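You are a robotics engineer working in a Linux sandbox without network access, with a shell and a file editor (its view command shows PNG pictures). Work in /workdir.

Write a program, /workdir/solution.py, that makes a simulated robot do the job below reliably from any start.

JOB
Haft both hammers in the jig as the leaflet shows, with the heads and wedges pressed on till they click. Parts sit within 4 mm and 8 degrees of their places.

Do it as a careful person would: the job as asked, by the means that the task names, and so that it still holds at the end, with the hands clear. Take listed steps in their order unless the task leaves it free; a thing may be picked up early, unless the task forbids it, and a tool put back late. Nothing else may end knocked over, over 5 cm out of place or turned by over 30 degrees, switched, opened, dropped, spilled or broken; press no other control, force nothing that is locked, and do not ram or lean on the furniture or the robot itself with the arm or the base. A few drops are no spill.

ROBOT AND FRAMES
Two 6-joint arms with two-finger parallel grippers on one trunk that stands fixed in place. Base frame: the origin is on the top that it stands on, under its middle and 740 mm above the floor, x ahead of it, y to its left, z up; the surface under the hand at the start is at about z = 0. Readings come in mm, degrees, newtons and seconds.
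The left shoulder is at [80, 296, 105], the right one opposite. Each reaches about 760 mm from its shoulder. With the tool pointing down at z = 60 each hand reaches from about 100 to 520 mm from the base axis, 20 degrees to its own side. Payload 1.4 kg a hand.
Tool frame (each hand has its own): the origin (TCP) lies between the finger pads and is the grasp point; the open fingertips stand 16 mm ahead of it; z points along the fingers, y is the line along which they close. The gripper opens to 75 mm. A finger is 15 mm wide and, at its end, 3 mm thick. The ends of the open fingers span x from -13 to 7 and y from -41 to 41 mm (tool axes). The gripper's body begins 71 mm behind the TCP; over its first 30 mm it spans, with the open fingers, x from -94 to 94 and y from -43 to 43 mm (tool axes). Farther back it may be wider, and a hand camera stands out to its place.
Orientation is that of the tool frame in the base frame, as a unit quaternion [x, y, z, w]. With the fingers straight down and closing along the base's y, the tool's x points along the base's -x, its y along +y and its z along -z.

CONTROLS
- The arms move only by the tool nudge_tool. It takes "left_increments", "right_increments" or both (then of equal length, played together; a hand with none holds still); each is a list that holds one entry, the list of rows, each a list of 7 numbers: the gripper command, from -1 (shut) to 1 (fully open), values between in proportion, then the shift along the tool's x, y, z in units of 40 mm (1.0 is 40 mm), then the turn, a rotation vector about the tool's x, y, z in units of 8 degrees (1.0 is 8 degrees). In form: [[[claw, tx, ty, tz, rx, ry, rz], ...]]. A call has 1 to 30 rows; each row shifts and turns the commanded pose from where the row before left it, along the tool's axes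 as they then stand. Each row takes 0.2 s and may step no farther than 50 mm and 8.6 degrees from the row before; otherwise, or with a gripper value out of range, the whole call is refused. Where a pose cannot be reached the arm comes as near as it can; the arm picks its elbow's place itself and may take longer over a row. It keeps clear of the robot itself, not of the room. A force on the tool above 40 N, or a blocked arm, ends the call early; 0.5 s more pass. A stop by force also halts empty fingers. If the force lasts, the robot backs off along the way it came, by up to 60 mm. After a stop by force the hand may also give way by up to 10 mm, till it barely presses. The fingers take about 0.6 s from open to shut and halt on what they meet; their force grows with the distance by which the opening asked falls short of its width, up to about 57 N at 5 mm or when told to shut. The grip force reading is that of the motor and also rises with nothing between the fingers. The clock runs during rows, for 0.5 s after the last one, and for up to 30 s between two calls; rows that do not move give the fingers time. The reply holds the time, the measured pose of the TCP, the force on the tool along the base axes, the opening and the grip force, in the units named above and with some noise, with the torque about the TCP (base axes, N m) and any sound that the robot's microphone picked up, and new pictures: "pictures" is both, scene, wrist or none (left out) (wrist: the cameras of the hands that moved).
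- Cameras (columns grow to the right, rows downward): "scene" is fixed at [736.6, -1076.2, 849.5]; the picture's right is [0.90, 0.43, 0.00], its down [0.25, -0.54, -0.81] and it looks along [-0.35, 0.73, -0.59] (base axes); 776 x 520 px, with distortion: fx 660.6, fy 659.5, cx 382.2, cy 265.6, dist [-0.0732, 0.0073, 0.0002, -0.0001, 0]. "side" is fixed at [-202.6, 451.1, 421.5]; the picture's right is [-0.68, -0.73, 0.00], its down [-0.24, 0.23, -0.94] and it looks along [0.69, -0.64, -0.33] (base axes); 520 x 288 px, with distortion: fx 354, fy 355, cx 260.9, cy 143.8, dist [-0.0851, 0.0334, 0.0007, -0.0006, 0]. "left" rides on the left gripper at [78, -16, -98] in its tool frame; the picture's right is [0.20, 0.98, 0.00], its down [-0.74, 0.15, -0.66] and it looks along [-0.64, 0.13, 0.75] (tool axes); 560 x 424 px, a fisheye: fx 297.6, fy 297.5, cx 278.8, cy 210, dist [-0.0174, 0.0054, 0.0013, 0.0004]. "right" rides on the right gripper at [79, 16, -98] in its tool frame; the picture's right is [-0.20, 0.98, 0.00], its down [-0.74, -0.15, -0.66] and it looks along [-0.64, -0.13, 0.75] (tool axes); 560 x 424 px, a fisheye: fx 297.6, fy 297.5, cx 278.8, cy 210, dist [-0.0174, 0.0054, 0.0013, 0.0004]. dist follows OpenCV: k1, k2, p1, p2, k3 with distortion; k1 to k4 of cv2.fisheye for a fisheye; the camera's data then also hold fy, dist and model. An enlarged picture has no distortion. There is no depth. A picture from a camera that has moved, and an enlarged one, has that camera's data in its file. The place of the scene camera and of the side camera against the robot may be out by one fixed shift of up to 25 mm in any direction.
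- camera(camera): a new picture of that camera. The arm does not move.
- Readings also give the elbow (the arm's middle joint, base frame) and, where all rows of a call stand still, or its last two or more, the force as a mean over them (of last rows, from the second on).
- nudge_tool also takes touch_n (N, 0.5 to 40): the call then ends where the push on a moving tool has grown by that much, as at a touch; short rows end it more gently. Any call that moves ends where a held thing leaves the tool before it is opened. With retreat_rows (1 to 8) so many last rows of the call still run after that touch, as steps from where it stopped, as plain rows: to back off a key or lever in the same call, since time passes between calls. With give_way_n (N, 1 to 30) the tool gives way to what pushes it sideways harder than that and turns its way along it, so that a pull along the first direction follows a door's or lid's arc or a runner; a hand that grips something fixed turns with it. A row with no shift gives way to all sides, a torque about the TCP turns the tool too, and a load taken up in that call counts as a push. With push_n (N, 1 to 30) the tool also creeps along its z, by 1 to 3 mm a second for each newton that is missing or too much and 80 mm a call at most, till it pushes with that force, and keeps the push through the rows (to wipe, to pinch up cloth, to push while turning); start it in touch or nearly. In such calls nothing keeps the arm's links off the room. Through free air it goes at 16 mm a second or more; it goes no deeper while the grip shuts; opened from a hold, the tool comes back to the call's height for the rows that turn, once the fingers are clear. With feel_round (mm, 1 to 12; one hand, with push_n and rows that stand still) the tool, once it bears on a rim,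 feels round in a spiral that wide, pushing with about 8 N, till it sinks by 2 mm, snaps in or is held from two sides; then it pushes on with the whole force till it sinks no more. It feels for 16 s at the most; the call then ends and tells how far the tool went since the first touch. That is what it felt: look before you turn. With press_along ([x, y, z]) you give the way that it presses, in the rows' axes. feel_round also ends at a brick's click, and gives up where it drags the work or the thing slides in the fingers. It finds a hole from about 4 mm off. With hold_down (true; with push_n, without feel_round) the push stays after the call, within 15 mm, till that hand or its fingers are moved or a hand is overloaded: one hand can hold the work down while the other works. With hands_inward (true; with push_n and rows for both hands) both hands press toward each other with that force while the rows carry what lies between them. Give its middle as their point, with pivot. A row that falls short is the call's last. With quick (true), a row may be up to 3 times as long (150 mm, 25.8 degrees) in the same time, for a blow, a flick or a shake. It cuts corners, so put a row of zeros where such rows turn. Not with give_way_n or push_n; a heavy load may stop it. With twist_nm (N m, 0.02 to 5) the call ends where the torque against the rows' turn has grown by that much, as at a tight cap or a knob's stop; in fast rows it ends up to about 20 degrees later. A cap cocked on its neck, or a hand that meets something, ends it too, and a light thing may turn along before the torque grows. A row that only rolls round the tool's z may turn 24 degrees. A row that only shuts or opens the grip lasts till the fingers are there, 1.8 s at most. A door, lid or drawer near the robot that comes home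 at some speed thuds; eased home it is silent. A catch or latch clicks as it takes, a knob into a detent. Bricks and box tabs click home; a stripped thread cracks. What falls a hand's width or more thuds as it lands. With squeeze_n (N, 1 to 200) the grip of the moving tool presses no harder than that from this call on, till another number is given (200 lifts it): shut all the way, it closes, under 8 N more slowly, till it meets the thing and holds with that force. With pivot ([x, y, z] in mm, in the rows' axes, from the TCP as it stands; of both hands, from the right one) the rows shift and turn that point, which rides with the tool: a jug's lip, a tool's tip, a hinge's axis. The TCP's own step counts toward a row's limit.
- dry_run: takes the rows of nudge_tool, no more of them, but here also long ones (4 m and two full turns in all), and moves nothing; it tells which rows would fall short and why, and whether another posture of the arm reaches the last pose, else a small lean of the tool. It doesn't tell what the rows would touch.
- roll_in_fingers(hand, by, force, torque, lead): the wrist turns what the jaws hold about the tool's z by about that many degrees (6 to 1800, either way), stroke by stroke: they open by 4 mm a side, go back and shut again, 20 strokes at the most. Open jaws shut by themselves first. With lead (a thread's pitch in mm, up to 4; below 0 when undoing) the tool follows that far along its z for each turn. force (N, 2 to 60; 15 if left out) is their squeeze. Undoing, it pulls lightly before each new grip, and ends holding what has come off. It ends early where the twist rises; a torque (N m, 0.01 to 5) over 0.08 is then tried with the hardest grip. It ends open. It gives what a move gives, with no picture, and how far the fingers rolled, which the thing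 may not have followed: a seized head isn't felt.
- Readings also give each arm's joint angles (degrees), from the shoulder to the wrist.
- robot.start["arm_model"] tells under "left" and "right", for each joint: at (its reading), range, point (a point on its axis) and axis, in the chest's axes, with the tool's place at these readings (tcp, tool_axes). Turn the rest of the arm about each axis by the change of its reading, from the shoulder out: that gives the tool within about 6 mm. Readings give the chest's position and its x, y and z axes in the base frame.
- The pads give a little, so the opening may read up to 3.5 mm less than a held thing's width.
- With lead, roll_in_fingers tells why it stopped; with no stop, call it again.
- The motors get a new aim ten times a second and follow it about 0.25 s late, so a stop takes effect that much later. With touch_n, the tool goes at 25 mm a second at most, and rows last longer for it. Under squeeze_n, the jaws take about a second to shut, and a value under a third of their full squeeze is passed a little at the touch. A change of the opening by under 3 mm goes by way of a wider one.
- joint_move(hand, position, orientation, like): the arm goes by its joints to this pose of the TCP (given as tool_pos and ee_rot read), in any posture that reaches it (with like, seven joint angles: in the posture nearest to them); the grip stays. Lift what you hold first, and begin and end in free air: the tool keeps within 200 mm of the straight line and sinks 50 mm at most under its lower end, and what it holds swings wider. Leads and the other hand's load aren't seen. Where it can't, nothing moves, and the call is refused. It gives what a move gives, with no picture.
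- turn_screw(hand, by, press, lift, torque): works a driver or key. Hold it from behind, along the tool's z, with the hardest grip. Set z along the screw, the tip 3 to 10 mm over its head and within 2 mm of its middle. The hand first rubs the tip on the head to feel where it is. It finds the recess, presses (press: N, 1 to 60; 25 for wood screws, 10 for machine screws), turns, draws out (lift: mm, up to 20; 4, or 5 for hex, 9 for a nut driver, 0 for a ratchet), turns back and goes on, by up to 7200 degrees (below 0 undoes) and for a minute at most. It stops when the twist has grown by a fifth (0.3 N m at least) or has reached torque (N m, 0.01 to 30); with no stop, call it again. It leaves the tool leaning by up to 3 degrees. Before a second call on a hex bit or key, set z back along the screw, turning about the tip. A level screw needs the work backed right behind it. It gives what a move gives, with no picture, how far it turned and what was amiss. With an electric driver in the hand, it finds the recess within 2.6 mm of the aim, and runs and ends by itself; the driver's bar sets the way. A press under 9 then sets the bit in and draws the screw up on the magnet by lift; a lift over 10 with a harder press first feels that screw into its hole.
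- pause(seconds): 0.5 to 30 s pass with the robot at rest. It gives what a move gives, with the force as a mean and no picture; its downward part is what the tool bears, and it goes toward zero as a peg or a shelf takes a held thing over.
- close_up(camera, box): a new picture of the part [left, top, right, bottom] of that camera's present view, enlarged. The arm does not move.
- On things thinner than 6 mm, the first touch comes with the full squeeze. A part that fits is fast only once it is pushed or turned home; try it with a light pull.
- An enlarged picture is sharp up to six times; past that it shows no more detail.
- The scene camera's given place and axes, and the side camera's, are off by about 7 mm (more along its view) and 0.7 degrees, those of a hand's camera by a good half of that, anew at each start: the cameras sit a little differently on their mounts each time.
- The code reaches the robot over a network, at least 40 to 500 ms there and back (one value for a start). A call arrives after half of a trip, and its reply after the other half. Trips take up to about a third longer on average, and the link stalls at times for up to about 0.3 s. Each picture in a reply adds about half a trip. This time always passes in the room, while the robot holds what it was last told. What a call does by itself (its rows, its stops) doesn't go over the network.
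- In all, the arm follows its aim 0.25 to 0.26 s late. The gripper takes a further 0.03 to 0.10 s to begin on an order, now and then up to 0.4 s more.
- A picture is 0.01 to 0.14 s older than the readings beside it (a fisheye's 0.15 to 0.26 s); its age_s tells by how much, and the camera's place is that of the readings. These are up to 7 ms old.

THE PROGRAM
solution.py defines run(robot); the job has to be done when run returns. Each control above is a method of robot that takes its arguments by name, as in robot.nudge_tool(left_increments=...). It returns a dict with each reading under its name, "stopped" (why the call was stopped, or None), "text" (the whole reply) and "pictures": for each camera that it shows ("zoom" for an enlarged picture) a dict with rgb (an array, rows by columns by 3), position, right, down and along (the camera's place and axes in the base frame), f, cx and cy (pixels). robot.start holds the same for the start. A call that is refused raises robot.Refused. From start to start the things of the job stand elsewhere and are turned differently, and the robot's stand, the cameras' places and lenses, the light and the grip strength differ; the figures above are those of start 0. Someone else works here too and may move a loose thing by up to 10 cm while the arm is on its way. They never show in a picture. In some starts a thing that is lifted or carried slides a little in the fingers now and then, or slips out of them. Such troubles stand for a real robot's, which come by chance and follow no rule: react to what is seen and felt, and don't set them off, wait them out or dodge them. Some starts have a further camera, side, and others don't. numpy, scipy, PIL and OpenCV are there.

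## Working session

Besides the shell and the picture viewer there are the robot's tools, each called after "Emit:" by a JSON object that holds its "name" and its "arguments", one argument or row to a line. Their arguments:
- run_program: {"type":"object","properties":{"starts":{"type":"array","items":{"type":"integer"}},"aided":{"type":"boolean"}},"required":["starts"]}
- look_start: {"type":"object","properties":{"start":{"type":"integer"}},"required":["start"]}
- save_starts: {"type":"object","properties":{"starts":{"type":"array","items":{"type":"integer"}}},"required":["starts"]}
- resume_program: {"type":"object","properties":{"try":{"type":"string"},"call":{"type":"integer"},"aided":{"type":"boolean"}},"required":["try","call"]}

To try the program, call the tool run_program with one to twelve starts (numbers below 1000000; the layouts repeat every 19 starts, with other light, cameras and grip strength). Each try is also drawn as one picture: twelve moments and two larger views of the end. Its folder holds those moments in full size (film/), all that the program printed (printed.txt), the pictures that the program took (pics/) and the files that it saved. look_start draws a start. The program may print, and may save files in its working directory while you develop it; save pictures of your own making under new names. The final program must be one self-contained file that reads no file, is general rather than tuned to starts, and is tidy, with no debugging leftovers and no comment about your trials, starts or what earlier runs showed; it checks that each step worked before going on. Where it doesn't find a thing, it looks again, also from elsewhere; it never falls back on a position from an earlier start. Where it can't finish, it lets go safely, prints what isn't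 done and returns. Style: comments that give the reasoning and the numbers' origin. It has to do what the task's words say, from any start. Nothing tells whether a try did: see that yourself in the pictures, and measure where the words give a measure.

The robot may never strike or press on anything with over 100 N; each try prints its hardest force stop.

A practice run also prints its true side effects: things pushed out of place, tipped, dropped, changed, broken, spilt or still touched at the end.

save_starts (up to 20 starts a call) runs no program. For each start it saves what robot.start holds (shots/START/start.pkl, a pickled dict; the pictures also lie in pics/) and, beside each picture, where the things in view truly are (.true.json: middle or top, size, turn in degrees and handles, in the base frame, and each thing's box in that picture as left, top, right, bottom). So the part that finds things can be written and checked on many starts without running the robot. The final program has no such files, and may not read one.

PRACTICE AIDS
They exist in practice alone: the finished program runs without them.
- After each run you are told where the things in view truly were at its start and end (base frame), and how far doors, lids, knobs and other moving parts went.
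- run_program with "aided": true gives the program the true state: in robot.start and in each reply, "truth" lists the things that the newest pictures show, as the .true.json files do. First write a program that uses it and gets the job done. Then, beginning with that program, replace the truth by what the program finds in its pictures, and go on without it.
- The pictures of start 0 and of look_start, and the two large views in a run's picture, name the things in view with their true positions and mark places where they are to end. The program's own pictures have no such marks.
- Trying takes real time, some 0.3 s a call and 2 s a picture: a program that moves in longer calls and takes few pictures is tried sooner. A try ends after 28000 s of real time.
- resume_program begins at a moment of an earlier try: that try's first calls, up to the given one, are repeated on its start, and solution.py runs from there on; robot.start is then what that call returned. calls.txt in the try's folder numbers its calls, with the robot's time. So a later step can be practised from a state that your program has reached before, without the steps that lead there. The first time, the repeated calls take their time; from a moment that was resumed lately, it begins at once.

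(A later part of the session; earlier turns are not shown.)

```bash
cd /workdir; cat src/00_head* src/10_geometry* src/20_solids* src/25_things*
```

```text
"""Haft two hammers in the jig: shafts, then heads, then wedges, as the leaflet shows."""

import collections
import contextlib
import itertools
import re

import cv2
import numpy as np
from scipy.spatial import ConvexHull
from scipy.spatial.transform import Rotation


# ---------------------------------------------------------------------------
# Poses (4 x 4 matrices, mm and degrees) and the arm's kinematics
# ---------------------------------------------------------------------------

def pose(p=(0, 0, 0), R=None):
    T = np.eye(4)
    T[:3, 3] = p
    if R is not None:
        T[:3, :3] = R
    return T


def shift(x=0.0, y=0.0, z=0.0):
    return pose((x, y, z))


def turn(x=0.0, y=0.0, z=0.0):
    """The turn by a rotation vector in degrees."""
    return pose(R=cv2.Rodrigues(np.radians([x, y, z]))[0])


def inv(T):
    return pose(-T[:3, :3].T @ T[:3, 3], T[:3, :3].T)


def apply(T, points):
    return np.asarray(points, float) @ T[:3, :3].T + T[:3, 3]


def rotvec(T):
    return np.degrees(Rotation.from_matrix(T[:3, :3]).as_rotvec())


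def step(v):
    """The pose for six numbers: a shift and a rotation vector."""
    return shift(*v[:3]) @ turn(*v[3:6])


def gap(A, B):
    """The six numbers that lead from pose A to pose B, in A's axes."""
    D = inv(A) @ B
    return np.concatenate([D[:3, 3], rotvec(D)])


def carry(D):
    """The matrix that turns a small step of a frame into that of a frame fixed to it at D."""
    R, p = D[:3, :3].T, D[:3, 3]
    return np.block([[R, np.radians(R @ np.cross(np.eye(3), p).T)], [np.zeros((3, 3)), R]])


def between(A, B, share):
    return A @ step(share * gap(A, B))


def norm(v):
    return np.linalg.norm(v, axis=-1)


def unit(v):
    return v / np.maximum(norm(v), 1e-9)[..., None]


def heading(v):
    return np.degrees(np.arctan2(v[1], v[0]))


def wrap(angle):
    return (angle + 180) % 360 - 180


def angle_between(a, b):
    return np.degrees(np.arccos(np.clip(unit(a) @ unit(b), -1, 1)))


UP = np.array([0, 0, 1.0])
DOWN = turn(y=180)      # fingers down, closing along y, camera toward -x


class Kinematics:
    """One arm. Its lengths are those of robot.start["arm_model"], turned to the
    readings HOME, at which the upper arm stands upright and the tool points down."""

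    HOME = np.array([0, 0, 90, 90, 90, 0.0])
    LOW = np.array([-148, -88, 2, -88, 2, -118.0])
    HIGH = np.array([173, 118, 175, 88, 178, 118.0])
    POINTS = np.array([[0, 0, 64], [20, 0, 105], [20, 0, 369], [265, 0, 429], [265, 0, 355], [265, 0, 355.0]])
    TOOL = shift(221, 0, 188.7) @ DOWN

    def __init__(self, hand):
        s = self.sign = 1 if hand == "right" else -1
        self.foot = np.array([60, -300.0 * s, 0])
        self.axes = np.array([[0, 0, s], [0, 1, 0], [0, 1, 0], [0, 1, 0], [-s, 0, 0], [0, 0, -s]], float)

    def links(self, q):
        """How each of the six links is displaced from its place at HOME."""
        T, out = pose(self.foot), []
        for point, axis, angle in zip(self.POINTS, self.axes, q - self.HOME):
            M = turn(*(axis * angle))
            M[:3, 3] = point - M[:3, :3] @ point
            T = T @ M
            out.append(T)
        return out

    def forward(self, q):
        return self.links(q)[5] @ self.TOOL

    def rates(self, q, point):
        """How a point on the hand moves (mm) and turns (degrees) for a degree of each joint."""
        links = self.links(q)
        axes = np.array([L[:3, :3] @ axis for L, axis in zip(links, self.axes)])
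        pivots = np.array([apply(L, p) for L, p in zip(links, self.POINTS)])
        return np.vstack([np.radians(np.cross(axes, point - pivots)).T, axes.T])

    def inverse(self, T):
        """The joints for a tool pose, and the room left to the nearest joint limit
        (degrees; below zero out of reach). The last two axes meet in the wrist
        point, which fixes the arm's plane; the rest is a triangle in that plane."""
        x, z = T[:3, 0], T[:3, 2]
        wrist = T[:3, 3] - 44 * x - 166.3 * z - self.foot
        swing = np.arctan2(wrist[1], wrist[0])
        out, across = np.array([np.cos(swing), np.sin(swing), 0]), np.array([-np.sin(swing), np.cos(swing), 0])
        rise = np.arctan2(z[2], z @ out)
        r = np.hypot(wrist[0], wrist[1]) - 74 * np.cos(rise) - 20
        h = wrist[2] - 74 * np.sin(rise) - 105
        upper, fore = 264.0, np.hypot(245, 60)
        bend = np.arccos(np.clip((r * r + h * h - upper ** 2 - fore ** 2) / (2 * upper * fore), -1, 1))
        shoulder = 90 - np.degrees(np.arctan2(h, r) + np.arctan2(fore * np.sin(bend), upper + fore * np.cos(bend)))
        elbow = np.degrees(bend + np.arctan2(60, 245))
        x0 = np.sin(rise) * out - [0, 0, np.cos(rise)]
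        q = np.array([self.sign * np.degrees(swing), shoulder, elbow,
                      wrap(90 - np.degrees(rise) - shoulder - elbow),
                      90 - self.sign * np.degrees(np.arcsin(np.clip(z @ across, -1, 1))),
                      self.sign * np.degrees(np.arctan2(x @ np.cross(z, x0), x @ x0))])
        return q, min((upper + fore - np.hypot(r, h)) / 2, (q - self.LOW).min(), (self.HIGH - q).min())

# ---------------------------------------------------------------------------
# Shapes of the things, for matching their outlines to pictures
# ---------------------------------------------------------------------------

WOOD, STEEL, HOLE, POLISH, SHINY = range(5)


def oval(a, b, n=32):
    t = np.arange(n) * 2 * np.pi / n
    return np.stack([a * np.cos(t), b * np.sin(t)], 1)


def oblong(a, b, r=0.0):
    """A rectangle of half sides a and b with corners rounded to r."""
    t = np.radians([0, 22.5, 45, 67.5, 90] if r else [45])
    return np.vstack([np.stack([r * np.cos(t + k * np.pi / 2) + sx * (a - r),
                                r * np.sin(t + k * np.pi / 2) + sy * (b - r)], 1)
                      for k, (sx, sy) in enumerate([(1, 1), (-1, 1), (-1, -1), (1, -1)])])


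def stack(sections, axis=2):
    """Rings of points from (place along the axis, outline) pairs."""
    rings = np.array([np.c_[outline, np.full(len(outline), at)] for at, outline in sections])
    return np.roll(rings, axis + 1, axis=2)


class Solid:
    """A body skinned over stacks of rings, with flat marks (rims of holes) on it.
    It keeps short bits of edge with the normals of the faces on their two sides,
    and the convex slices between the rings, which tell what it hides."""

    def __init__(self, bodies, marks=(), pitch=3.0):
        edges, self.slices = [], []
        for rings, material in bodies:
            ahead = np.roll(rings, -1, axis=1)
            axis = unit(rings[-1].mean(0) - rings[0].mean(0))
            sides = unit(np.cross(ahead[1:] - rings[:-1], rings[1:] - ahead[:-1]))
            cap = np.broadcast_to(axis, sides[:1].shape)
            faces = np.concatenate([-cap, sides, cap])
            edges.append((rings, ahead, faces[:-1], faces[1:], material))
            edges.append((rings[:-1], rings[1:], np.roll(sides, 1, axis=1), sides, material))
            for low, high in zip(rings, rings[1:]):
                if np.ptp(np.r_[low, high] @ axis) > 0.05:
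                    planes = ConvexHull(np.r_[low, high], qhull_options="QJ").equations
                    self.slices.append(planes[np.unique(planes.round(2), axis=0, return_index=True)[1]])
        for ring, normal, material in marks:
            face = np.broadcast_to(np.array(normal, float), ring.shape)
            ahead = np.roll(ring, -1, axis=0)
            outward = unit(np.cross(ahead - ring, face))
            outward *= np.sign(((ring - ring.mean(0)) * outward).sum(1))[:, None]
            edges.append((ring, ahead, face, 1e-3 * outward - face, -1 - material))
        rows = np.vstack([np.c_[np.hstack([np.reshape(v, (-1, 3)) for v in e[:4]]), np.full(np.size(e[0]) // 3, e[4])]
                          for e in edges])
        length = norm(rows[:, 3:6] - rows[:, :3])
        rows, length = rows[length > 1e-3], length[length > 1e-3]
        count = np.ceil(length / pitch).astype(int)
        share = np.concatenate([(np.arange(n) + 0.5) / n for n in count])[:, None]
        rows = np.repeat(rows, count, axis=0)
        self.points = rows[:, :3] + share * (rows[:, 3:6] - rows[:, :3])
        self.along = unit(rows[:, 3:6] - rows[:, :3])
        self.left, self.right = rows[:, 6:9], rows[:, 9:12]
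        self.is_mark = rows[:, 12] < 0
        self.material = np.where(self.is_mark, -1 - rows[:, 12], rows[:, 12]).astype(int)
        self.smooth = (self.left * self.right).sum(1) > np.cos(np.radians(28))
        self.dark = (self.material == STEEL).all()
        self.corners = np.vstack([rings.reshape(-1, 3) for rings, _ in bodies])
        self.boxes = np.array([[rings.min((0, 1)), rings.max((0, 1))] for rings, _ in bodies])
        self.middle = (self.corners.min(0) + self.corners.max(0)) / 2
        self.radius = norm(self.corners - self.middle).max()

    def hides(self, eye, points, grow=0.0):
        """Which points lie behind or in this body, grown by some mm, as seen from the eye."""
        rays, hidden = points - eye, np.zeros(len(points), bool)
        for planes in self.slices:
            room = grow - planes[:, :3] @ eye - planes[:, 3]
            rate = rays @ planes[:, :3].T
            t = room / np.where(np.abs(rate) < 1e-9, 1e-9, rate)
            hidden |= np.where(rate < 0, t, 0).max(1) < np.minimum(np.where(rate >= 0, t, 1).min(1), 1)
        return hidden

    def outline(self, eye):
        """The bits of edge that bound the body or a mark as seen from the eye: their
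        indices, and their outward normals at right angles to the line of sight. On shiny
        metal each face mirrors something else, so there all edges in view count."""
        rays = unit(self.points - eye)
        a, b = (self.left * rays).sum(1), (self.right * rays).sum(1)
        creases = (self.material == SHINY) & ~self.smooth & (np.maximum(a, b) < -0.1)
        chosen = np.flatnonzero(np.where(self.is_mark, a < -0.15, a * b < 0) | creases)
        rays, middle = rays[chosen], unit(self.left[chosen] + self.right[chosen])
        normals = unit(np.cross(self.along[chosen], rays))
        normals *= np.copysign(1, (normals * middle).sum(1))[:, None]
        rounded = unit(middle - rays * (middle * rays).sum(1)[:, None])
        return chosen, np.where(self.smooth[chosen, None], rounded, normals)



# All sizes below were measured on enlarged pictures. Each part's frame has the axes
# that it has in the finished job: x along the jig, y toward the leaflet, z up.

JIG_TOP, SOCKET_FLOOR, SLOT_DEPTH = 74.0, 14.0, 12.0
RACK_TOP, RACK_FLOOR, WEDGE_LENGTH = 21.0, 10.0, 26.0


def rim(a, b, x, z):
    """The mouth of an oval hole in a face that looks up (z above zero) or down."""
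    return np.c_[oval(a, b) + [x, 0], np.full(32, z)], (0, 0, np.sign(z)), HOLE


def shaft_shape(length, a, b, shoulder, tenon):
    """From the butt, at the origin, by way of the neck to the shoulder and the tenon."""
    profile = [(0, .9), (.008, 1), (.3, 1), (.4, .94), (.5, .89), (.6, .81), (.7, .72),
               (.8, .69), (.9, .74), (.96, .83), (1, .86)]
    rings = [(at * shoulder, oval(a * k, b * k)) for at, k in profile]
    ends = stack([(length, oval(*tenon))])[0], stack([(length, oblong(2.2, tenon[1] - 0.3))])[0]
    return Solid([(stack(rings + [(shoulder + 0.01, oval(*tenon)), (length, oval(*tenon))]), WOOD)],
                 [(ends[0], UP, WOOD), (ends[1], UP, HOLE)], pitch=2.0)


def turned(profile):
    """A round body along x from (x, radius) pairs."""
    return stack([(x, oval(r, r)) for x, r in profile], 0)


def ball_pein_shape():
    ball = [(32.1 + 10.9 * np.sin(t), 10.9 * np.cos(t)) for t in np.radians(np.linspace(-46, 80, 10))]
    return Solid([(stack([(z, oblong(16.9, 10.9, 3.8)) for z in (-12, 12)]), STEEL),
                  (turned([(16.9, 8.8), (21, 6.9)] + ball), STEEL),
                  (turned([(-37, 11.5), (-26.7, 11.5), (-21.4, 8.1), (-16.9, 8.8)]), STEEL),
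                  (turned([(-44.1, 10.1), (-42.3, 11.5), (-37, 11.5)]), POLISH)],
                 [rim(9.5, 6.5, 0, z) for z in (-12, 12)])


def cross_pein_shape():
    bar = [(-47, 13.5), (28.7, 13.5), (59.3, 2.8), (60, 1.9)]
    return Solid([(stack([(x, oblong(13.4, h, 0.8)) for x, h in bar], 0), STEEL),
                  (stack([(x, oblong(h, h, 2.2)) for x, h in ((-50.4, 12.1), (-49.5, 12.9), (-47, 12.9))], 0), POLISH)],
                 [rim(11.8, 7.9, 0, z) for z in (-13.5, 13.5)])


def wedge_shape(width):
    """A plate 4 mm thick that tapers to its thin end, at the origin."""
    return Solid([(stack([(z, oblong(half, width / 2)) for z, half in ((0, 0.4), (10, 2), (WEDGE_LENGTH, 2))]), SHINY)], pitch=0.6)


def finger_shape(side):
    """One finger in the tool's axes, with its pad at y = 0: a plate with a straight
    edge on the camera's side, which widens and thickens toward the hand."""
    sections = [(-71, -98, 27, 4), (-59, -95, 27, 4), (-46, -66, 21.4, 3.8), (-30, -45, 14.7, 1.8),
                (-11, -28.4, 7, 0.5), (14.5, -6.6, 2.5, 0)]
    rings = [(z, np.array([[7, 0], [7, thick], [x, thick], [x, relief]])) for z, x, thick, relief in sections]
    rings.append((16, np.array([[6, 0], [6, 1.9], [-5, 1.9], [-5, 0]])))
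    return stack([(z, (ring * [1, side])[::side]) for z, ring in rings])


FINGERS = {side: Solid([(finger_shape(side), STEEL)]) for side in (1, -1)}
OPEN_FINGERS = Solid([(finger_shape(side)[2:] + [0, 37.5 * side, 0], STEEL) for side in (1, -1)])
PALM = Solid([(stack([(z, oblong(52, 44) - [46, 0]) for z in (-95, -71)]), STEEL)])

SHAPES = {
    "jig": Solid([(stack([(z, oblong(112 - d, 52 - d, 1.5)) for z, d in ((0, 1), (1, 0), (13, 0), (14, 1))]), STEEL),
                  (stack([(z, oblong(100, 32, 4)) for z in (14, JIG_TOP)]), WOOD)],
                 [rim(13.6, 10.1, -65, JIG_TOP), rim(16.6, 12.1, 65, JIG_TOP)]),
    "rack": Solid([(stack([(z, oblong(42, 20, 3)) for z in (0, RACK_TOP)]), WOOD)]),
    "hickory shaft": shaft_shape(250, 13, 9.5, 226, (9, 6)),
    "ash shaft": shaft_shape(275, 16, 11.5, 248, (11, 7.3)),
    "ball pein head": ball_pein_shape(),
    "cross pein head": cross_pein_shape(),
    "narrow wedge": wedge_shape(10),
    "wide wedge": wedge_shape(13),
}

# The leaflet puts the ball pein on the hickory shaft, in the jig's left socket, and the
# cross pein on the ash shaft, in the right one; both striking faces look to the left.
Hammer = collections.namedtuple("Hammer", "shaft head wedge socket length butt head_height head_width slot")
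HAMMERS = [Hammer("hickory shaft", "ball pein head", "narrow wedge", -65, 250, (26, 19), 24, 23, -22),
           Hammer("ash shaft", "cross pein head", "wide wedge", 65, 275, (32, 23), 27, 27, 22)]
HAMMER_OF = {name: hammer for hammer in HAMMERS for name in hammer[:3]}
STROKES = {name: stroke for hammer in HAMMERS       # how far each part slides, from the first touch till it is home
           for name, stroke in zip(hammer, (JIG_TOP - SOCKET_FLOOR, hammer.head_height, SLOT_DEPTH))}
WEIGHTS = {"hickory shaft": 0.6, "ash shaft": 0.9, "ball pein head": 2.8, "cross pein head": 4.9,
           "narrow wedge": 0.0, "wide wedge": 0.0, "rack": 0.5}      # newtons, from the arm's sag
```

```bash
cd /workdir; cat src/40_belief* src/50_arm*
```

```text
# ---------------------------------------------------------------------------
# What is known, and how well
# ---------------------------------------------------------------------------

def spread(sizes, frame=None):
    """The covariance of a pose's error from six standard deviations. These hold in its own
    axes, or in those of another frame, in which the pose is then given."""
    A = np.diag(np.asarray(sizes, float)) if frame is None else carry(frame) * sizes
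    return A @ A.T


class Belief:
    """Everything that is known only roughly, as one Kalman filter: the joints' errors,
    the cameras' mountings and the things' poses. Each unknown is six numbers. Since their
    errors are kept together, two things seen in one picture are known against each other
    far better than either is known in the room."""

    def __init__(self):
        self.slots, self.anchors, self.used = {}, {}, set()
        self.x, self.cov = np.zeros(0), np.zeros((0, 0))

    def __getitem__(self, name):
        self.used.add(name)
        x, anchor = self.x[self.slots[name]], self.anchors[name]
        return x.copy() if anchor is None else anchor @ step(x)

    def rates(self, f):
        """The pose that f() works out from the unknowns, and its derivative by them."""
        self.used = set()
        T, J = f(), np.zeros((6, len(self.x)))
        for slot in [self.slots[name] for name in self.used]:
            for i in range(slot.start, slot.stop):
                self.x[i] += 0.01
                D = inv(T) @ f()
                self.x[i] -= 0.01
                J[:, i] = 100 * np.r_[D[:3, 3], np.degrees(D[[2, 0, 1], [1, 2, 0]] - D[[1, 2, 0], [2, 0, 1]]) / 2]
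        return T, J

    def doubt(self, f):
        """The standard deviations of the pose f()."""
        J = self.rates(f)[1]
        return np.sqrt(np.diag(J @ self.cov @ J.T))

    def set(self, name, value, error):
        """Starts an unknown anew: as a pose, as a function of the others that gives a pose,
        or (None) as six plain numbers about zero."""
        if name not in self.slots:
            self.slots[name] = slice(len(self.x), len(self.x) + 6)
            self.x, self.cov = np.pad(self.x, (0, 6)), np.pad(self.cov, (0, 6))
        anchor, J = self.rates(value) if callable(value) else (value, np.zeros((6, len(self.x))))
        slot, shared = self.slots[name], J @ self.cov
        own = shared @ J.T + error
        self.cov[slot], self.cov[:, slot] = shared, shared.T
        self.cov[slot, slot], self.x[slot], self.anchors[name] = own, 0, anchor

    def loosen(self, name, error):
        self.cov[self.slots[name], self.slots[name]] += error

    def fade(self, name, keep, error):
        """Lets an unknown that wanders about zero forget all but a share of its past."""
        slot = self.slots[name]
        self.x[slot] *= keep
        self.cov[slot] *= keep
        self.cov[:, slot] *= keep
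        self.loosen(name, (1 - keep ** 2) * error)

    def learn(self, f, fit, error):
        """Takes in a fit of the pose f(). error is what no fit can get below."""
        weight = np.linalg.inv(fit.cov) - np.linalg.inv(fit.prior)
        blunt = np.linalg.inv(np.eye(6) + weight @ error)
        weight, pull = blunt @ weight, blunt @ np.linalg.solve(fit.cov, fit.x)
        before = self.x.copy()
        for _ in range(2):      # once more from the new estimate, as turns of some degrees aren't linear
            T, J = self.rates(f)
            now = gap(fit.T, T)
            J = np.linalg.solve(carry(turn(*now[3:])), J)
            gain = self.cov @ J.T @ np.linalg.inv(np.eye(6) + weight @ J @ self.cov @ J.T)
            self.x = before + gain @ (pull - weight @ (now + J @ (before - self.x)))
        self.cov = self.cov - gain @ weight @ J @ self.cov
        self.cov = (self.cov + self.cov.T) / 2


# ---------------------------------------------------------------------------
# Moving an arm
# ---------------------------------------------------------------------------

class Trouble(Exception):
    """A step did not go as planned."""


class Lost(Trouble):
    """A thing is nowhere to be seen."""


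class Arm(Kinematics):
    """An arm with soft, sticky joints. Poses here are true ones, as far as the joints'
    errors are known; joint angles are as the motors read them."""

    # From pressing on the table: each joint is a spring (N m per degree) between its
    # command and its reading, and it moves only when they differ by STICK degrees.
    SPRINGS = np.radians([80, 80, 80, 10, 10, 10])
    STICK = 0.42
    # From views of the jig in many postures: the arm's foot and its readings are off by
    # fixed amounts, and these by a little more that changes from posture to posture.
    FOOT = spread([7, 3.5, 1.5, 0.15, 0.15, 0.1])
    OFFSETS = spread([0.6, 0.6, 0.6, 2, 2, 3])
    PLAY = spread([0.1, 0.12, 0.12, 0.2, 0.2, 0.2])

    def __init__(self, bench, hand):
        super().__init__(hand)
        self.bench, self.hand, self.belief = bench, hand, bench.belief
        belief = self.belief
        belief.set((hand, "foot"), pose(self.foot), self.FOOT)
        belief.set((hand, "offsets"), None, self.OFFSETS)
        belief.set((hand, "play"), None, self.PLAY)
        self.q = None
        self.read(bench.robot.start)
        self.command, self.goal = self.forward(self.q), self.q      # the commanded pose; the angles meant by it
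        self.lead, self.trim = np.zeros(6), np.zeros(6)
        self.opening, self.held = 75.0, None
        self.shy = 0.0      # mm by which it keeps farther from itself, once the robot has found it too near

    def read(self, reply):
        turned_to = Rotation.from_quat(reply[self.hand + "_ee_rot"]).as_matrix()
        self.is_at(self.inverse(pose(reply[self.hand + "_tool_pos"], turned_to))[0])
        self.width, self.posture = reply[self.hand + "_gripper_width"], list(reply[self.hand + "_joint angles"])

    def is_at(self, q):
        if self.q is not None:
            self.belief.fade((self.hand, "play"), np.exp(-0.01 - norm(q - self.q) / 40), self.PLAY)
        self.q = q

    def errors(self):
        return self.belief[self.hand, "offsets"] + self.belief[self.hand, "play"]

    def stand(self):
        return self.belief[self.hand, "foot"] @ shift(*-self.foot)

    def tool(self, q=None):
        return self.stand() @ self.forward((self.q if q is None else q) + self.errors())

    def solve(self, T):
        """The readings at which the tool truly is at T, and the room to their limits."""
        q, room = self.inverse(inv(self.stand()) @ T)
        q = q - self.errors()
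        return q, min(room + 2, (q - self.LOW).min(), (self.HIGH - q).min())

    def strain(self, q, force, point):
        """How far the commands must lie beyond the joints for a point of the tool
        to push with a force (base axes)."""
        rates = self.rates(q, apply(self.forward(q), point))[:3]
        return np.degrees(rates).T @ force / 1000 / self.SPRINGS

    def might(self, q, way, point):
        """The hardest push along a way, in newtons. The robot takes an arm for blocked when a
        joint trails its command by 19 degrees or the tool by 120 mm, and it stops at 40 N."""
        def allowed(aim):
            return (np.abs(aim - q).max() < 18 and norm(gap(self.forward(q), self.forward(aim))[:3]) < 112
                    and np.minimum(aim - self.LOW, self.HIGH - aim).min() > 2)

        rate = self.strain(q, unit(way), point)
        return next((force for force in range(32, 0, -1) if allowed(q + force * rate)), 0)

    def aim(self, q, force=(0, 0, 0), point=(0, 0, 0)):
        """The joint commands that hold the arm and its load at q while it pushes with a force."""
        aim = q + self.trim + self.STICK * self.lead + self.strain(q, force, point)
        if self.held:
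            aim = aim + self.strain(q, WEIGHTS[self.held] * UP, apply(self.belief[self.held], SHAPES[self.held].middle))
        return np.clip(aim, self.LOW + 1.5, self.HIGH - 1.5)

    def send(self, aims, pace):
        """Leads the commanded pose through joint commands, by pace mm a row at most."""
        rows, q = [], self.inverse(self.command)[0]
        for aim in aims:
            for count in itertools.count(1):
                poses = [self.command] + [self.forward(q + (aim - q) * (k + 1) / count) for k in range(count)]
                steps = np.array([gap(A, B) for A, B in zip(poses, poses[1:])])
                if norm(steps[:, :3]).max() <= pace and norm(steps[:, 3:]).max() <= min(8, pace / 2):
                    break
            rows += [[self.opening / 37.5 - 1, *(s / [40, 40, 40, 8, 8, 8]).tolist()] for s in steps]
            q, self.command = aim, poses[-1]
        for first in range(0, len(rows), 30):
            self.order("nudge_tool", **{self.hand + "_increments": [rows[first:first + 30]]})

    def jump(self, aim):
        """Sets the command outright, where rows only tell changes."""
        T = self.command = self.forward(aim)
        self.order("joint_move", hand=self.hand, position=T[:3, 3].tolist(), like=self.posture,
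                   orientation=Rotation.from_matrix(T[:3, :3]).as_quat().tolist())

    def order(self, control, **arguments):
        """One call that moves the arm, and what came of it."""
        reply = self.bench.call(control, **arguments)
        self.read(reply)
        trouble = reply["stopped"]
        if "out of reach" in reply["text"]:
            trouble, self.shy = "a pose was out of reach", min(self.shy + 3, 12)
        if self.held and self.width < 1.2:      # the thinnest thing, a wedge, reads over 2 mm
            trouble = f"the {self.held} slipped out"
            self.unload()
        if trouble:
            raise Trouble(f"{self.hand} arm: {trouble}")

    def unload(self):
        """From now on the held thing stays where it is."""
        if self.held:
            self.bench.put(self.held, lambda: self.bench.place(self.held), 0.0)
        self.held = None

    @contextlib.contextmanager
    def watchful(self):
        """If a move goes wrong, the arm is told to stay where it has got to."""
        try:
            yield
        except Trouble:
            for _ in range(2):
                self.goal, self.lead = self.q, np.zeros(6)
                with contextlib.suppress(Trouble):
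                    self.jump(self.aim(self.q))
                    break
            else:
                self.command = self.forward(self.q)
            raise

    def follow(self, path, pace=40.0, force=(0, 0, 0), point=(0, 0, 0), rest=0):
        """Goes through joint angles. Each command leads its joint by what friction takes.
        A head in a level hand makes the tool hang up to 70 mm under its command. Rows that
        end like that are taken for a blocked arm, so such steps are made by joint_move."""
        steps = []
        for q in path:
            self.lead = np.clip(self.lead + (q - self.goal) / 0.15, -1, 1)
            self.goal, aim = q, self.aim(q, force, point)
            height = min(self.forward(q)[2, 3], self.forward(q + self.errors())[2, 3])
            steps.append((bool(self.held) and self.forward(aim)[2, 3] - height > 50, aim))
        with self.watchful():
            for hangs, group in itertools.groupby(steps, lambda pair: pair[0]):
                aims = [aim for _, aim in group]
                if hangs:
                    for aim in aims:
                        self.jump(aim)
                else:
                    self.send(aims + aims[-1:] * rest, pace)

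    def straight(self, T, pace=15.0, **options):
        """Goes to a pose along a straight line."""
        start = self.tool(self.goal)
        way = gap(start, T)
        count = int(max(norm(way[:3]) / (0.7 * pace), norm(way[3:]) / 5)) + 1
        solved = [self.solve(start @ step(way * (k + 1) / count)) for k in range(count)]
        if min(room for _, room in solved) < 0:
            raise Trouble(f"the {self.hand} arm cannot reach there")
        self.follow([q for q, _ in solved], pace, **options)

    def settle(self, T, point=(0, 0, 0), within=(1, 1, 1.5, 1, 1, 1), tries=6):
        """Brings a point of the tool to its place at the pose T, within so many mm and degrees
        (base axes). A joint lands only within 0.17 degrees of its aim, so of all sets
        of joints the one is moved that leaves the least error, this scatter included."""
        for attempt in range(tries + 1):
            now = self.tool()
            miss = np.r_[apply(T, point) - apply(now, point), rotvec(T @ inv(now))] / within
            if norm(miss[:2]) < 1 and np.abs(miss).max() < 1 or attempt == tries:
                return attempt < tries
            rates, best = self.rates(self.q, apply(self.forward(self.q), point)) / np.c_[list(within)], (np.inf, None)
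            for moved in list(itertools.product((0, 1), repeat=6))[1:]:
                dq = np.linalg.lstsq(rates * moved, miss, rcond=None)[0] * moved
                left = norm(miss - rates @ dq) ** 2 + (0.17 * norm(rates.T)) ** 2 @ moved
                best = min(best, (left, dq), key=lambda pair: pair[0])
            self.goal, self.lead = self.q, np.sign(best[1]) * (np.abs(best[1]) > 0.02)
            self.follow([self.q + best[1]], 15)
            self.trim = np.clip(self.trim + 0.6 * np.abs(self.lead) * (self.goal - self.q), -1.2, 1.2)

    def plumb(self, q, point):
        """The turn of one joint that lowers a point of the tool by 1 mm, most nearly
        straight down. While one joint turns, friction keeps the others where they are."""
        rates = self.rates(q, apply(self.forward(q), point))[:3]
        joint = min((1, 2, 3), key=lambda j: np.hypot(norm(rates[:2, j]), 0.5) / abs(rates[2, j]))
        return -np.eye(6)[joint] / rates[2, joint]

    def grip(self, opening):
        self.opening, self.trim = opening, np.zeros(6)
        with self.watchful():
            self.send([self.inverse(self.command)[0]] * 3, 40)
```

```bash
cd /workdir; cat src/30_vision* src/60_bench*
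```

```text
# ---------------------------------------------------------------------------
# Pictures, and fitting outlines to them
# ---------------------------------------------------------------------------

def soft(x):
    return 1 / (1 + np.exp(-np.clip(x, -30, 30)))


def tints(rgb):
    """Log red over green, log green over blue and log brightness. The first two
    do not change with shadow; the offset of 8 tames the grain in dark pixels."""
    rgb = rgb + np.float32(8)
    return np.stack([np.log(rgb[..., 0] / rgb[..., 1]), np.log(rgb[..., 1] / rgb[..., 2]),
                     np.log(rgb @ np.float32([0.3, 0.5, 0.2]))], -1)


class View:
    """A picture with its camera. Colours are taken relative to the green mat, which
    cancels the light and the camera's cast. Where the mat's tints aren't known yet,
    it is the least red of the large bright areas."""

    def __init__(self, picture, mat=None):
        self.rgb = cv2.GaussianBlur(np.asarray(picture["rgb"], np.float32), (0, 0), 0.7)
        self.size = np.array(self.rgb.shape[1::-1])
        axes = np.array([picture["right"], picture["down"], picture["along"]], float).T
        self.told = pose(picture["position"], Rotation.from_matrix(axes).as_matrix())
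        self.f = np.array([picture["f"], picture.get("fy", picture["f"])], float)
        self.centre = np.array([picture["cx"], picture["cy"]], float)
        self.model, self.dist = picture.get("model"), np.array(picture.get("dist", np.zeros(5)), float)
        every = tints(cv2.resize(self.rgb, None, fx=0.25, fy=0.25, interpolation=cv2.INTER_AREA)).reshape(-1, 3)
        if mat is None:
            bright = every[every[:, 2] > np.percentile(every[:, 2], 85) - 0.75]
            mat = np.median(bright[np.abs(bright[:, 0] - np.percentile(bright[:, 0], 12)) < 0.04], axis=0)
        green = every[(norm(every[:, :2] - mat[:2]) < 0.07) & (every[:, 2] > mat[2] - 0.9)]
        self.mat = mat if len(green) < 0.1 * len(every) else np.append(mat[:2], np.percentile(green[:, 2], 65))

    def project(self, points):
        """Pixels of points given in the camera's frame."""
        xy, z, k = points[..., :2], points[..., 2:], self.dist
        if self.model == "fisheye":
            r = np.maximum(norm(xy)[..., None], 1e-9)
            t = np.arctan2(r, z)
            return self.centre + self.f * xy / r * t * np.polyval([k[3], k[2], k[1], k[0], 1], t * t)
        xy = np.where(z > 1, xy / np.maximum(z, 1), 1e3)
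        r2 = np.minimum((xy * xy).sum(-1, keepdims=True), 1.5)
        return self.centre + self.f * xy * (1 + k[0] * r2 + k[1] * r2 * r2)

    def covers(self, pixels, border=3):
        inside = ((pixels >= border) & (pixels <= self.size - 1 - border)).all(-1)
        return inside & (norm(pixels - self.centre) < 305) if self.model == "fisheye" else inside

    def colours(self, pixels):
        flat = np.float32(pixels).reshape(-1, 2)
        rows = np.resize(flat, (-(-len(flat) // 512), 512, 2))
        rgb = cv2.remap(self.rgb, rows, None, cv2.INTER_LINEAR, borderMode=cv2.BORDER_REPLICATE)
        return rgb.reshape(-1, 3)[:len(flat)].reshape(*pixels.shape[:-1], 3)

    def likeness(self, rgb):
        """How much colours look like wood, steel and a hole, 0 to 1. Against the mat, greys read
        about +0.27 red and -0.2 yellow, the woods over +0.5 red; the blackened steel is
        under half as bright even on its lit side."""
        red, yellow, light = np.moveaxis(tints(rgb) - self.mat, -1, 0)
        wood = soft((red + 0.5 * yellow - 0.38) / 0.05)
        not_green = soft((red - yellow - 0.17) / 0.04)
        steel = (1 - wood) * np.maximum(not_green * soft((-0.3 - light) / 0.08), soft((-1.0 - light) / 0.08))
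        return np.stack([wood, steel, soft(-light / 0.4)], -1)

    def mask(self, material):
        """How much each pixel looks like a material. A small shiny thing may have any colour,
        but stands out from its surroundings."""
        if material != SHINY:
            return self.likeness(self.rgb)[..., material]
        ground = cv2.medianBlur(np.uint8(self.rgb), 31)
        return soft((norm((tints(self.rgb) - tints(ground)) * [1, 1, 0.5]) - 0.15) / 0.03)


class Edges:
    """What a picture shows across the outline that a solid would have at the pose T (in
    the camera's frame): for each bit of the outline, how strong a fitting edge is at each
    pixel's distance along its normal, up to reach. Screens are what may stand in the way:
    (solid, its pose in the camera's frame, a margin)."""

    def __init__(self, view, solid, T, reach, screens, most=260):
        eye = inv(T)[:3, 3]
        chosen, normals = solid.outline(eye)
        points = solid.points[chosen]
        pixels = view.project(apply(T, points))
        keep = np.flatnonzero(view.covers(pixels))
        cell = 3.0      # pixels: edges nearer than this to each other would tell the same twice
        while True:
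            cells = np.floor(pixels[keep] / cell) @ [1, 4096] + 0.1 * solid.material[chosen[keep]]
            keep = keep[np.unique(cells, return_index=True)[1]]
            if len(keep) <= most:
                break
            cell *= 1.4
        # Marks stay in view when they are flush with something. Black before black shows no edge,
        # so for steel the line of sight has to be clear beyond the outline as well.
        lifted = points + 0.4 * normals + 0.8 * unit(eye - points) + 2 * solid.left[chosen] * solid.is_mark[chosen, None]
        beyond = np.where(solid.material[chosen, None] == STEEL, eye + 2 * (points + normals - eye), lifted)
        keep = keep[~solid.hides(eye, beyond[keep])]
        for other, place, margin in screens:
            tested = apply(inv(place) @ T, (beyond if other.dark else lifted)[keep])
            keep = keep[~other.hides(inv(place)[:3, 3], tested, margin)]
        self.count, self.reach = len(keep), reach
        if not self.count:
            return
        self.points, self.normals, self.pixels = points[keep], normals[keep], pixels[keep]
        self.material = solid.material[chosen[keep]]
        across = view.project(apply(T, self.points + 0.1 * self.normals)) - self.pixels
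        self.scale = norm(across) / 0.1       # pixels per mm
        self.lever = np.c_[self.normals, np.radians(np.cross(self.points, self.normals))] * self.scale[:, None]
        across = unit(across)
        line = self.pixels[:, None] + np.arange(-reach - 2, reach + 3.0)[:, None] * across[:, None]
        aside = across[:, None, ::-1] * [1.2, -1.2]
        rgb = (view.colours(line - aside) + view.colours(line) + view.colours(line + aside)) / 3
        like = view.likeness(rgb)[np.arange(self.count), :, np.minimum(self.material, HOLE)]
        drop = np.clip(like[:, :-4] - like[:, 4:], 0, 1)
        fits = np.where(self.material[:, None] == HOLE, np.minimum(8 * drop, 1), 0.3 * like[:, :-4] + 0.7 * drop)
        fits[self.material > HOLE] = 0.4        # a mirror may have any colour
        self.slope = norm(rgb[:, 3:-1] - rgb[:, 1:-3]) / 2 * view.covers(line[:, 2:-2], 1)
        self.strength = fits * self.slope / (self.slope + 5)

    def peaks(self):
        """The four best edges on each normal: offsets to a fraction of a pixel, strengths."""
        s, row = self.slope, np.arange(self.count)[:, None]
        top = (s[:, 1:-1] > s[:, :-2]) & (s[:, 1:-1] >= s[:, 2:])
        strength = np.where(top, self.strength[:, 1:-1], 0)
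        best = np.argsort(-strength, axis=1)[:, :4]
        before, at, after = s[row, best], s[row, best + 1], s[row, best + 2]
        fraction = 0.5 * (after - before) / np.maximum(2 * at - before - after, 1e-6)
        return best + 1 - self.reach + np.clip(fraction, -0.5, 0.5), strength[row, best]


class Fit:
    """Finds the step x from an expected pose T (in the camera's frame; prior is the
    covariance of x) that lays a solid's outline on a picture's edges. share is then the
    part of the visible outline that lies on an edge, and found counts those bits."""

    def __init__(self, view, solid, T, prior, screens=(), seed=0):
        self.view, self.solid, self.T, self.prior, self.screens = view, solid, T, prior, screens
        self.x, self.cov, self.share, self.found, self.searched = np.zeros(6), prior, 0.0, 0, False
        if self.measure(1).count < 8:
            return
        doubt = np.sqrt(np.percentile((self.edges.lever @ prior * self.edges.lever).sum(1), 80))     # pixels
        last = max(0.8, 0.12 * np.median(self.edges.scale))      # the shapes are good to a tenth of a mm or two
        if doubt > 3 * last:
            self.search(int(min(3 * doubt + 4, 90)), seed)
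        for width in np.geomspace(np.clip(doubt, 2 * last, 6 * last), last, 4):
            self.refine(width, last)

    def measure(self, reach):
        self.edges = Edges(self.view, self.solid, self.T @ step(self.x), reach, self.screens)
        return self.edges

    def rates(self):
        """How many pixels each bit of the outline moves outward for each part of x."""
        return self.edges.lever @ carry(turn(*self.x[3:]))

    def search(self, reach, seed, rounds=6, tries=500):
        """A wide search for a first hold: draws of x are scored by the edge strength
        under their outlines, and the draws close in on the best ones."""
        random, cov, self.searched = np.random.default_rng(seed), self.prior * 1.5, True
        for _ in range(rounds):
            if self.measure(reach).count < 8:
                return
            draws = random.standard_normal((tries, 6)) @ np.linalg.cholesky(cov).T
            moved = draws @ self.rates().T
            blur = float(np.clip(0.2 * moved.std(), 1.0, 12))
            field = np.pad(cv2.GaussianBlur(self.edges.strength, (0, 1), blur, sigmaY=1e-3), ((0, 0), (1, 1)))
            index = np.clip(np.rint(moved + reach + 1), 0, field.shape[1] - 1).astype(int)
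            total = self.x + draws
            score = field[np.arange(len(field)), index].mean(1)
            score *= np.exp(-0.01 * (total @ np.linalg.inv(self.prior) * total).sum(1))
            best = draws[np.argsort(-score)[:tries // 20]]
            self.x = self.x + best[:6].mean(0)
            cov = np.cov(best.T) + 0.08 * cov

    def refine(self, width, last):
        """Least squares to the nearest strong edges within a band (pixels)."""
        self.share, self.found = 0.0, 0
        if self.measure(int(3 * width + 3)).count < 8:
            return
        rates, (offsets, strengths) = self.rates(), self.edges.peaks()
        dx, row, pull = np.zeros(6), np.arange(len(rates)), np.linalg.inv(self.prior)
        for _ in range(4):
            trust = strengths * np.exp(-0.5 * ((offsets - (rates @ dx)[:, None]) / (1.5 * width)) ** 2)
            best = trust.argmax(1)
            # Neighbouring bits share their errors, so each counts as if twice as vague.
            weight = trust[row, best] / max(width, 2 * last) ** 2
            self.cov = np.linalg.inv(rates.T @ (weight[:, None] * rates) + pull)
            dx = self.cov @ (rates.T @ (weight * offsets[row, best]) - pull @ self.x)
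        self.x = self.x + dx
        near = max(2 * width, 0.4 * np.median(self.edges.scale))
        self.hits = (strengths[row, best] > 0.1) & (np.abs(offsets[row, best] - rates @ dx) < near)
        faint = np.isin(self.edges.material, (HOLE, POLISH))      # these often show no edge at all
        self.found = self.hits.sum()
        self.share = self.found / np.where(self.hits | ~faint, 1, 0.4).sum()

    def merit(self):
        """The hits less the misses."""
        return self.found * (2 - 1 / self.share) if self.found else -np.inf


# ---------------------------------------------------------------------------
# The things on the bench, and keeping clear of them
# ---------------------------------------------------------------------------

def beads(start, end, radius, count):
    return np.c_[np.linspace(start, end, count), np.full(count, radius)]


class Balls:
    """Spheres (x, y, z, radius) that stand for an arm."""

    dark = False

    def __init__(self, balls):
        self.balls = balls

    def hides(self, eye, points, grow=0.0):
        rays, to = points - eye, self.balls[:, :3] - eye
        t = np.clip(rays @ to.T / (norm(rays) ** 2)[:, None], 0, 1)
        return (norm(t[..., None] * rays[:, None] - to) < self.balls[:, 3] + grow).any(1)


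def moved(T, balls):
    return np.c_[apply(T, balls[:, :3]), balls[:, 3]]


def far(a, b):
    """About the most that any part of an arm moves between two postures, in mm."""
    return norm((a - b) * [7, 7, 6, 4.5, 3, 2.5])


def apart(a, b):
    return (norm(a[:, None, :3] - b[:, :3]) - a[:, None, 3] - b[:, 3]).min()


# The arm's links at HOME, link by link, from pictures; the sizes of its base and of the
# plate under that are what the controller keeps the hand away from.
PLATE = beads((0, -90, 20), (0, 90, 20), 48, 7)
LINKS = [np.array([[0, 0, 20, 47], [0, 0, 50, 47], [20, 0, 105, 51.0]]),
         beads((20, 0, 160), (20, 0, 369), 38, 6),
         beads((70, 0, 425), (265, 0, 429), 38, 6),
         np.array([[265, 0, 385, 38], [315, 0, 355, 42.0]]),
         np.array([[265, 0, 355, 38.0]])]
POLE = beads((0, 0, 20), (0, 0, 320), 48, 7)
FOLDED = np.array([20, -40, 110, 78, 90, 0.0])      # hand drawn in and high, looking at the table


def hand_balls(side, opening):
    """The fingertips, and the rest of the hand with its camera, in the tool's frame."""
    rows = [(14, 5, -5, 2, 3), (7, 5, -11, 2.2, 3), (-1, 4, -17, 2.8, 3), (-11, 3, -24, 3.8, 4),
            (-22, 1, -32, 6, 4), (-35, -1, -43, 9, 4), (-48, -3, -60, 11, 4), (-62, -6, -86, 13.5, 5)]
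    fingers = [beads((x0, s * (opening / 2 + r), z), (x1, s * (opening / 2 + r), z), r, n)
               for z, x0, x1, r, n in rows for s in (1, -1)]
    body = [beads((-6, y, -85), (-86, y, -85), 14, 4) for y in (-31, 0, 31)]
    body += [beads((-44, 0, -115), (-44, 0, -140), 32, 2), [[-85, 0, -107, 22]],
             beads((5, 3 * side, -116), (62, 14 * side, -110), 8, 4), [[86, 18 * side, -107, 19]]]
    return np.vstack(fingers[:8]), np.vstack(fingers[8:] + body)


class Bench:
    """The arms, and the things that have been found."""

    def __init__(self, robot):
        self.robot, self.belief, self.things = robot, Belief(), []
        self.arms = [Arm(self, hand) for hand in ("left", "right")]
        self.racked = {hammer.wedge for hammer in HAMMERS}
        self.listen_for, self.clicked = None, set()
        self.site = None        # where the jig stood at first, which tells where the leaflet is

    def call(self, control, **arguments):
        """Calls the robot. A click that it hears is put down to the part being fitted."""
        try:
            reply = getattr(self.robot, control)(**arguments)
        except self.robot.Refused as refusal:
            raise Trouble(f"{control} was refused: {refusal}") from refusal
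        if re.search("heard.*(snap|click)", reply["text"]):
            self.clicked.add(self.listen_for)
        return reply

    def put(self, name, value, error):
        self.belief.set(name, value, error)
        if name not in self.things:
            self.things.append(name)

    def place(self, name):
        """A thing's pose. A held thing's unknown is its pose in the hand."""
        for arm in self.arms:
            if arm.held == name:
                return arm.tool() @ self.belief[name]
        return self.belief[name]

    def forget(self, names):
        self.things = [name for name in self.things if name not in names]

    def pocket(self, name):
        return self.place("rack") @ shift(HAMMER_OF[name].slot, 0, RACK_FLOOR)

    def place_wedges(self, names=None):
        for name in names or sorted(self.racked):
            self.put(name, lambda: self.pocket(name), spread([0.4, 0.4, 0.2, 1.5, 1.5, 2]))

    def ground(self, points):
        """The height of what a small thing would lie on at some points: table, jig or rack."""
        height = np.zeros(len(points))
        for name in {"jig", "rack"} & set(self.things):
            local = apply(inv(self.place(name)), points)[:, :2]
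            for low, high in SHAPES[name].boxes:
                height = np.maximum(height, high[2] * ((low[:2] < local) & (local < high[:2])).all(1))
        return height

    def links(self, arm, q):
        links = arm.stand() @ np.array(arm.links(q + arm.errors()))
        return [moved(L, balls) for L, balls in zip(links, LINKS)], links[5] @ arm.TOOL

    def balls(self, arm, q=None):
        links, tool = self.links(arm, arm.q if q is None else q)
        return np.vstack(links + [moved(tool, b) for b in hand_balls(arm.sign, arm.width)])

    def to_leaflet(self, points):
        """How far points are in front of the leaflet and the wall on which it leans. Its foot is
        155 mm behind the jig's middle, it slopes back by 35 degrees, and the wall is at 345 mm."""
        if self.site is None:
            return np.full(len(points), np.inf)
        _, y, z = apply(inv(self.site), points).T
        return np.minimum((155 - y) * 0.82 + z * 0.57, 345 - y)

    def travel(self, arm, goal, pace=45.0):
        """Goes to joint angles by a clear way: a wide one at a good pace, a narrow one slowly."""
        if far(arm.goal, goal) < 1:
            return
        space = Space(self, arm)
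        path = space.route(arm.goal, goal, 22)
        if not path:
            path, pace = space.route(arm.goal, goal, 9), pace / 2
        if not path:
            raise Trouble(f"no clear way for the {arm.hand} arm")
        legs = []
        for a, b in zip(path, path[1:]):        # each leg starts and ends gently, for the wrist's sake
            count = int(far(a, b) / pace) + 2
            legs += [a + (b - a) * (0.4 * s + 0.6 * np.sin(s * np.pi / 2) ** 2) for s in np.arange(1, count + 1) / count]
        arm.trim = np.zeros(6)
        arm.follow(legs, 48, rest=2)


class Space:
    """How much room one arm has, with the things and the other arm where they are now.
    The fingertips and the load may come as near as they like to the things in touching,
    which may also name the table."""

    def __init__(self, bench, arm, touching=(), opening=None, load=None, without=()):
        self.bench, self.arm, self.touches_table = bench, arm, "table" in touching
        self.tips, self.hand = hand_balls(arm.sign, max(arm.opening, arm.width) if opening is None else opening)
        self.load = np.zeros((0, 4))
        name, T = load or (arm.held, arm.held and bench.belief[arm.held])
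        if name:
            low, high = SHAPES[name].corners.min(0), SHAPES[name].corners.max(0)
            half = np.eye(3)[np.argmax(high - low)] * np.max(high - low) / 2
            radius = np.sort(high - low)[1] * 0.6
            ends = (low + high) / 2 + np.outer([-1, 1], half - unit(half) * radius * 0.7)
            self.load = moved(T, beads(*ends, radius, int(2 * norm(half) / radius) + 1))
        boxes = [(inv(bench.place(other) @ shift(*box.mean(0))), (box[1] - box[0]) / 2, other in touching)
                 for other in bench.things if other not in (name, arm.held, *without) for box in SHAPES[other].boxes]
        self.frames = np.array([box[0] for box in boxes]).reshape(-1, 4, 4)
        self.halves = np.array([box[1] for box in boxes]).reshape(-1, 1, 3)
        self.touched = np.array([box[2] for box in boxes], bool)
        other, = (other for other in bench.arms if other is not arm)
        self.others = np.vstack([POLE, bench.balls(other), moved(shift(*other.foot), PLATE)])
        self.plate = moved(bench.belief[arm.hand, "foot"], PLATE)

    def clearance(self, q):
        links, tool = self.bench.links(self.arm, q)
        near, hand = moved(tool, np.vstack([self.tips, self.load])), moved(tool, self.hand)
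        balls = np.vstack([near, hand, *links[2:], links[1][2:]])
        local = balls[:, :3] @ self.frames[:, :3, :3].transpose(0, 2, 1) + self.frames[:, None, :3, 3]
        gaps = norm(np.maximum(np.abs(local) - self.halves, 0)) - balls[:, 3]
        gaps[self.touched, :len(near)] = np.inf
        own = np.vstack([self.plate, *links[:2], links[2][:4]])
        return min(gaps.min(initial=np.inf),
                   (balls[:, 2] - balls[:, 3])[len(near) * self.touches_table:].min(),
                   (self.bench.to_leaflet(balls[:, :3]) - balls[:, 3])[len(self.tips) * self.touches_table:].min(),
                   apart(balls[len(self.tips) - 4:], self.others) - 15 - self.arm.shy,
                   2 * (apart(np.vstack([near[len(self.tips) - 4:], hand]), own) - 1.5 - self.arm.shy))

    def slack(self, poses, gap_needed=5.0):
        """What the worst of some tool poses has to spare, in mm or in degrees of a joint."""
        solved = [self.arm.solve(T) for T in poses]
        least = min(room - 4 for _, room in solved)
        return least if least < 0 else min(least, *[self.clearance(q) - gap_needed for q, _ in solved])

    def route(self, start, goal, margin):
        """Postures that lead from start to goal with a margin to everything, which may shrink
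        toward an end that has less. Two trees grow from the ends toward postures drawn at
        random and toward each other; the way on which they meet is then pulled straight."""
        arm, random = self.arm, np.random.default_rng(0)
        ends = [(q, self.clearance(q)) for q in (start, goal)]

        def reach(a, b):      # the clear part of the line from a to b
            line = list(np.linspace(a, b, int(far(a, b) / 15) + 2))
            return list(itertools.takewhile(lambda q: self.clearance(q) >= min(
                margin, *[room - 2 + margin / 150 * far(q, end) for end, room in ends]), line[1:])), len(line) - 1

        def grow(tree, q):
            way = min(tree, key=lambda way: far(way[-1], q))
            steps, needed = reach(way[-1], q)
            tree.extend(way + [steps[k]] for k in range(len(steps) - 1, 0, -5))
            return way + steps[-1:], len(steps) == needed

        def straightened(path):
            line = [q for a, b in zip(path, path[1:]) for q in np.linspace(a, b, int(far(a, b) / 80) + 2)[1:]]
            out = path[:1]
            while line:
                last = next((k for k in range(len(line) - 1, 0, -1) if grow([[out[-1]]], line[k])[1]), 0)
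                out, line = out + [line[last]], line[last + 1:]
            return out

        trees, paths = [[[start]], [[goal]]], []
        if grow(trees[0], goal)[1]:
            return [start, goal]
        for k in range(400):
            q = start + (goal - start) * random.uniform(-0.1, 1.1)
            q[1:] += (FOLDED - q)[1:] * np.clip(random.uniform(-1, 1.3), 0, 1)     # there is most room drawn in
            q += random.standard_normal(6) * random.uniform(5, 35)
            q = np.clip(q, arm.LOW + [6, 6, 20, 6, 12, 6], arm.HIGH - [6, 6, 6, 6, 12, 6])
            if np.abs(arm.inverse(arm.forward(q))[0] - q).max() > 1:      # the robot would take another posture
                continue
            first, _ = grow(trees[k % 2], q)
            second, met = grow(trees[1 - k % 2], first[-1])
            if met:
                paths.append(straightened(straightened(first + second[-2::-1])[::-1])[::1 if k % 2 else -1])
            if len(paths) == 3 or paths and k > 60:
                return min(paths, key=lambda way: sum(map(far, way, way[1:])) + 100 * len(way))
        return None
```

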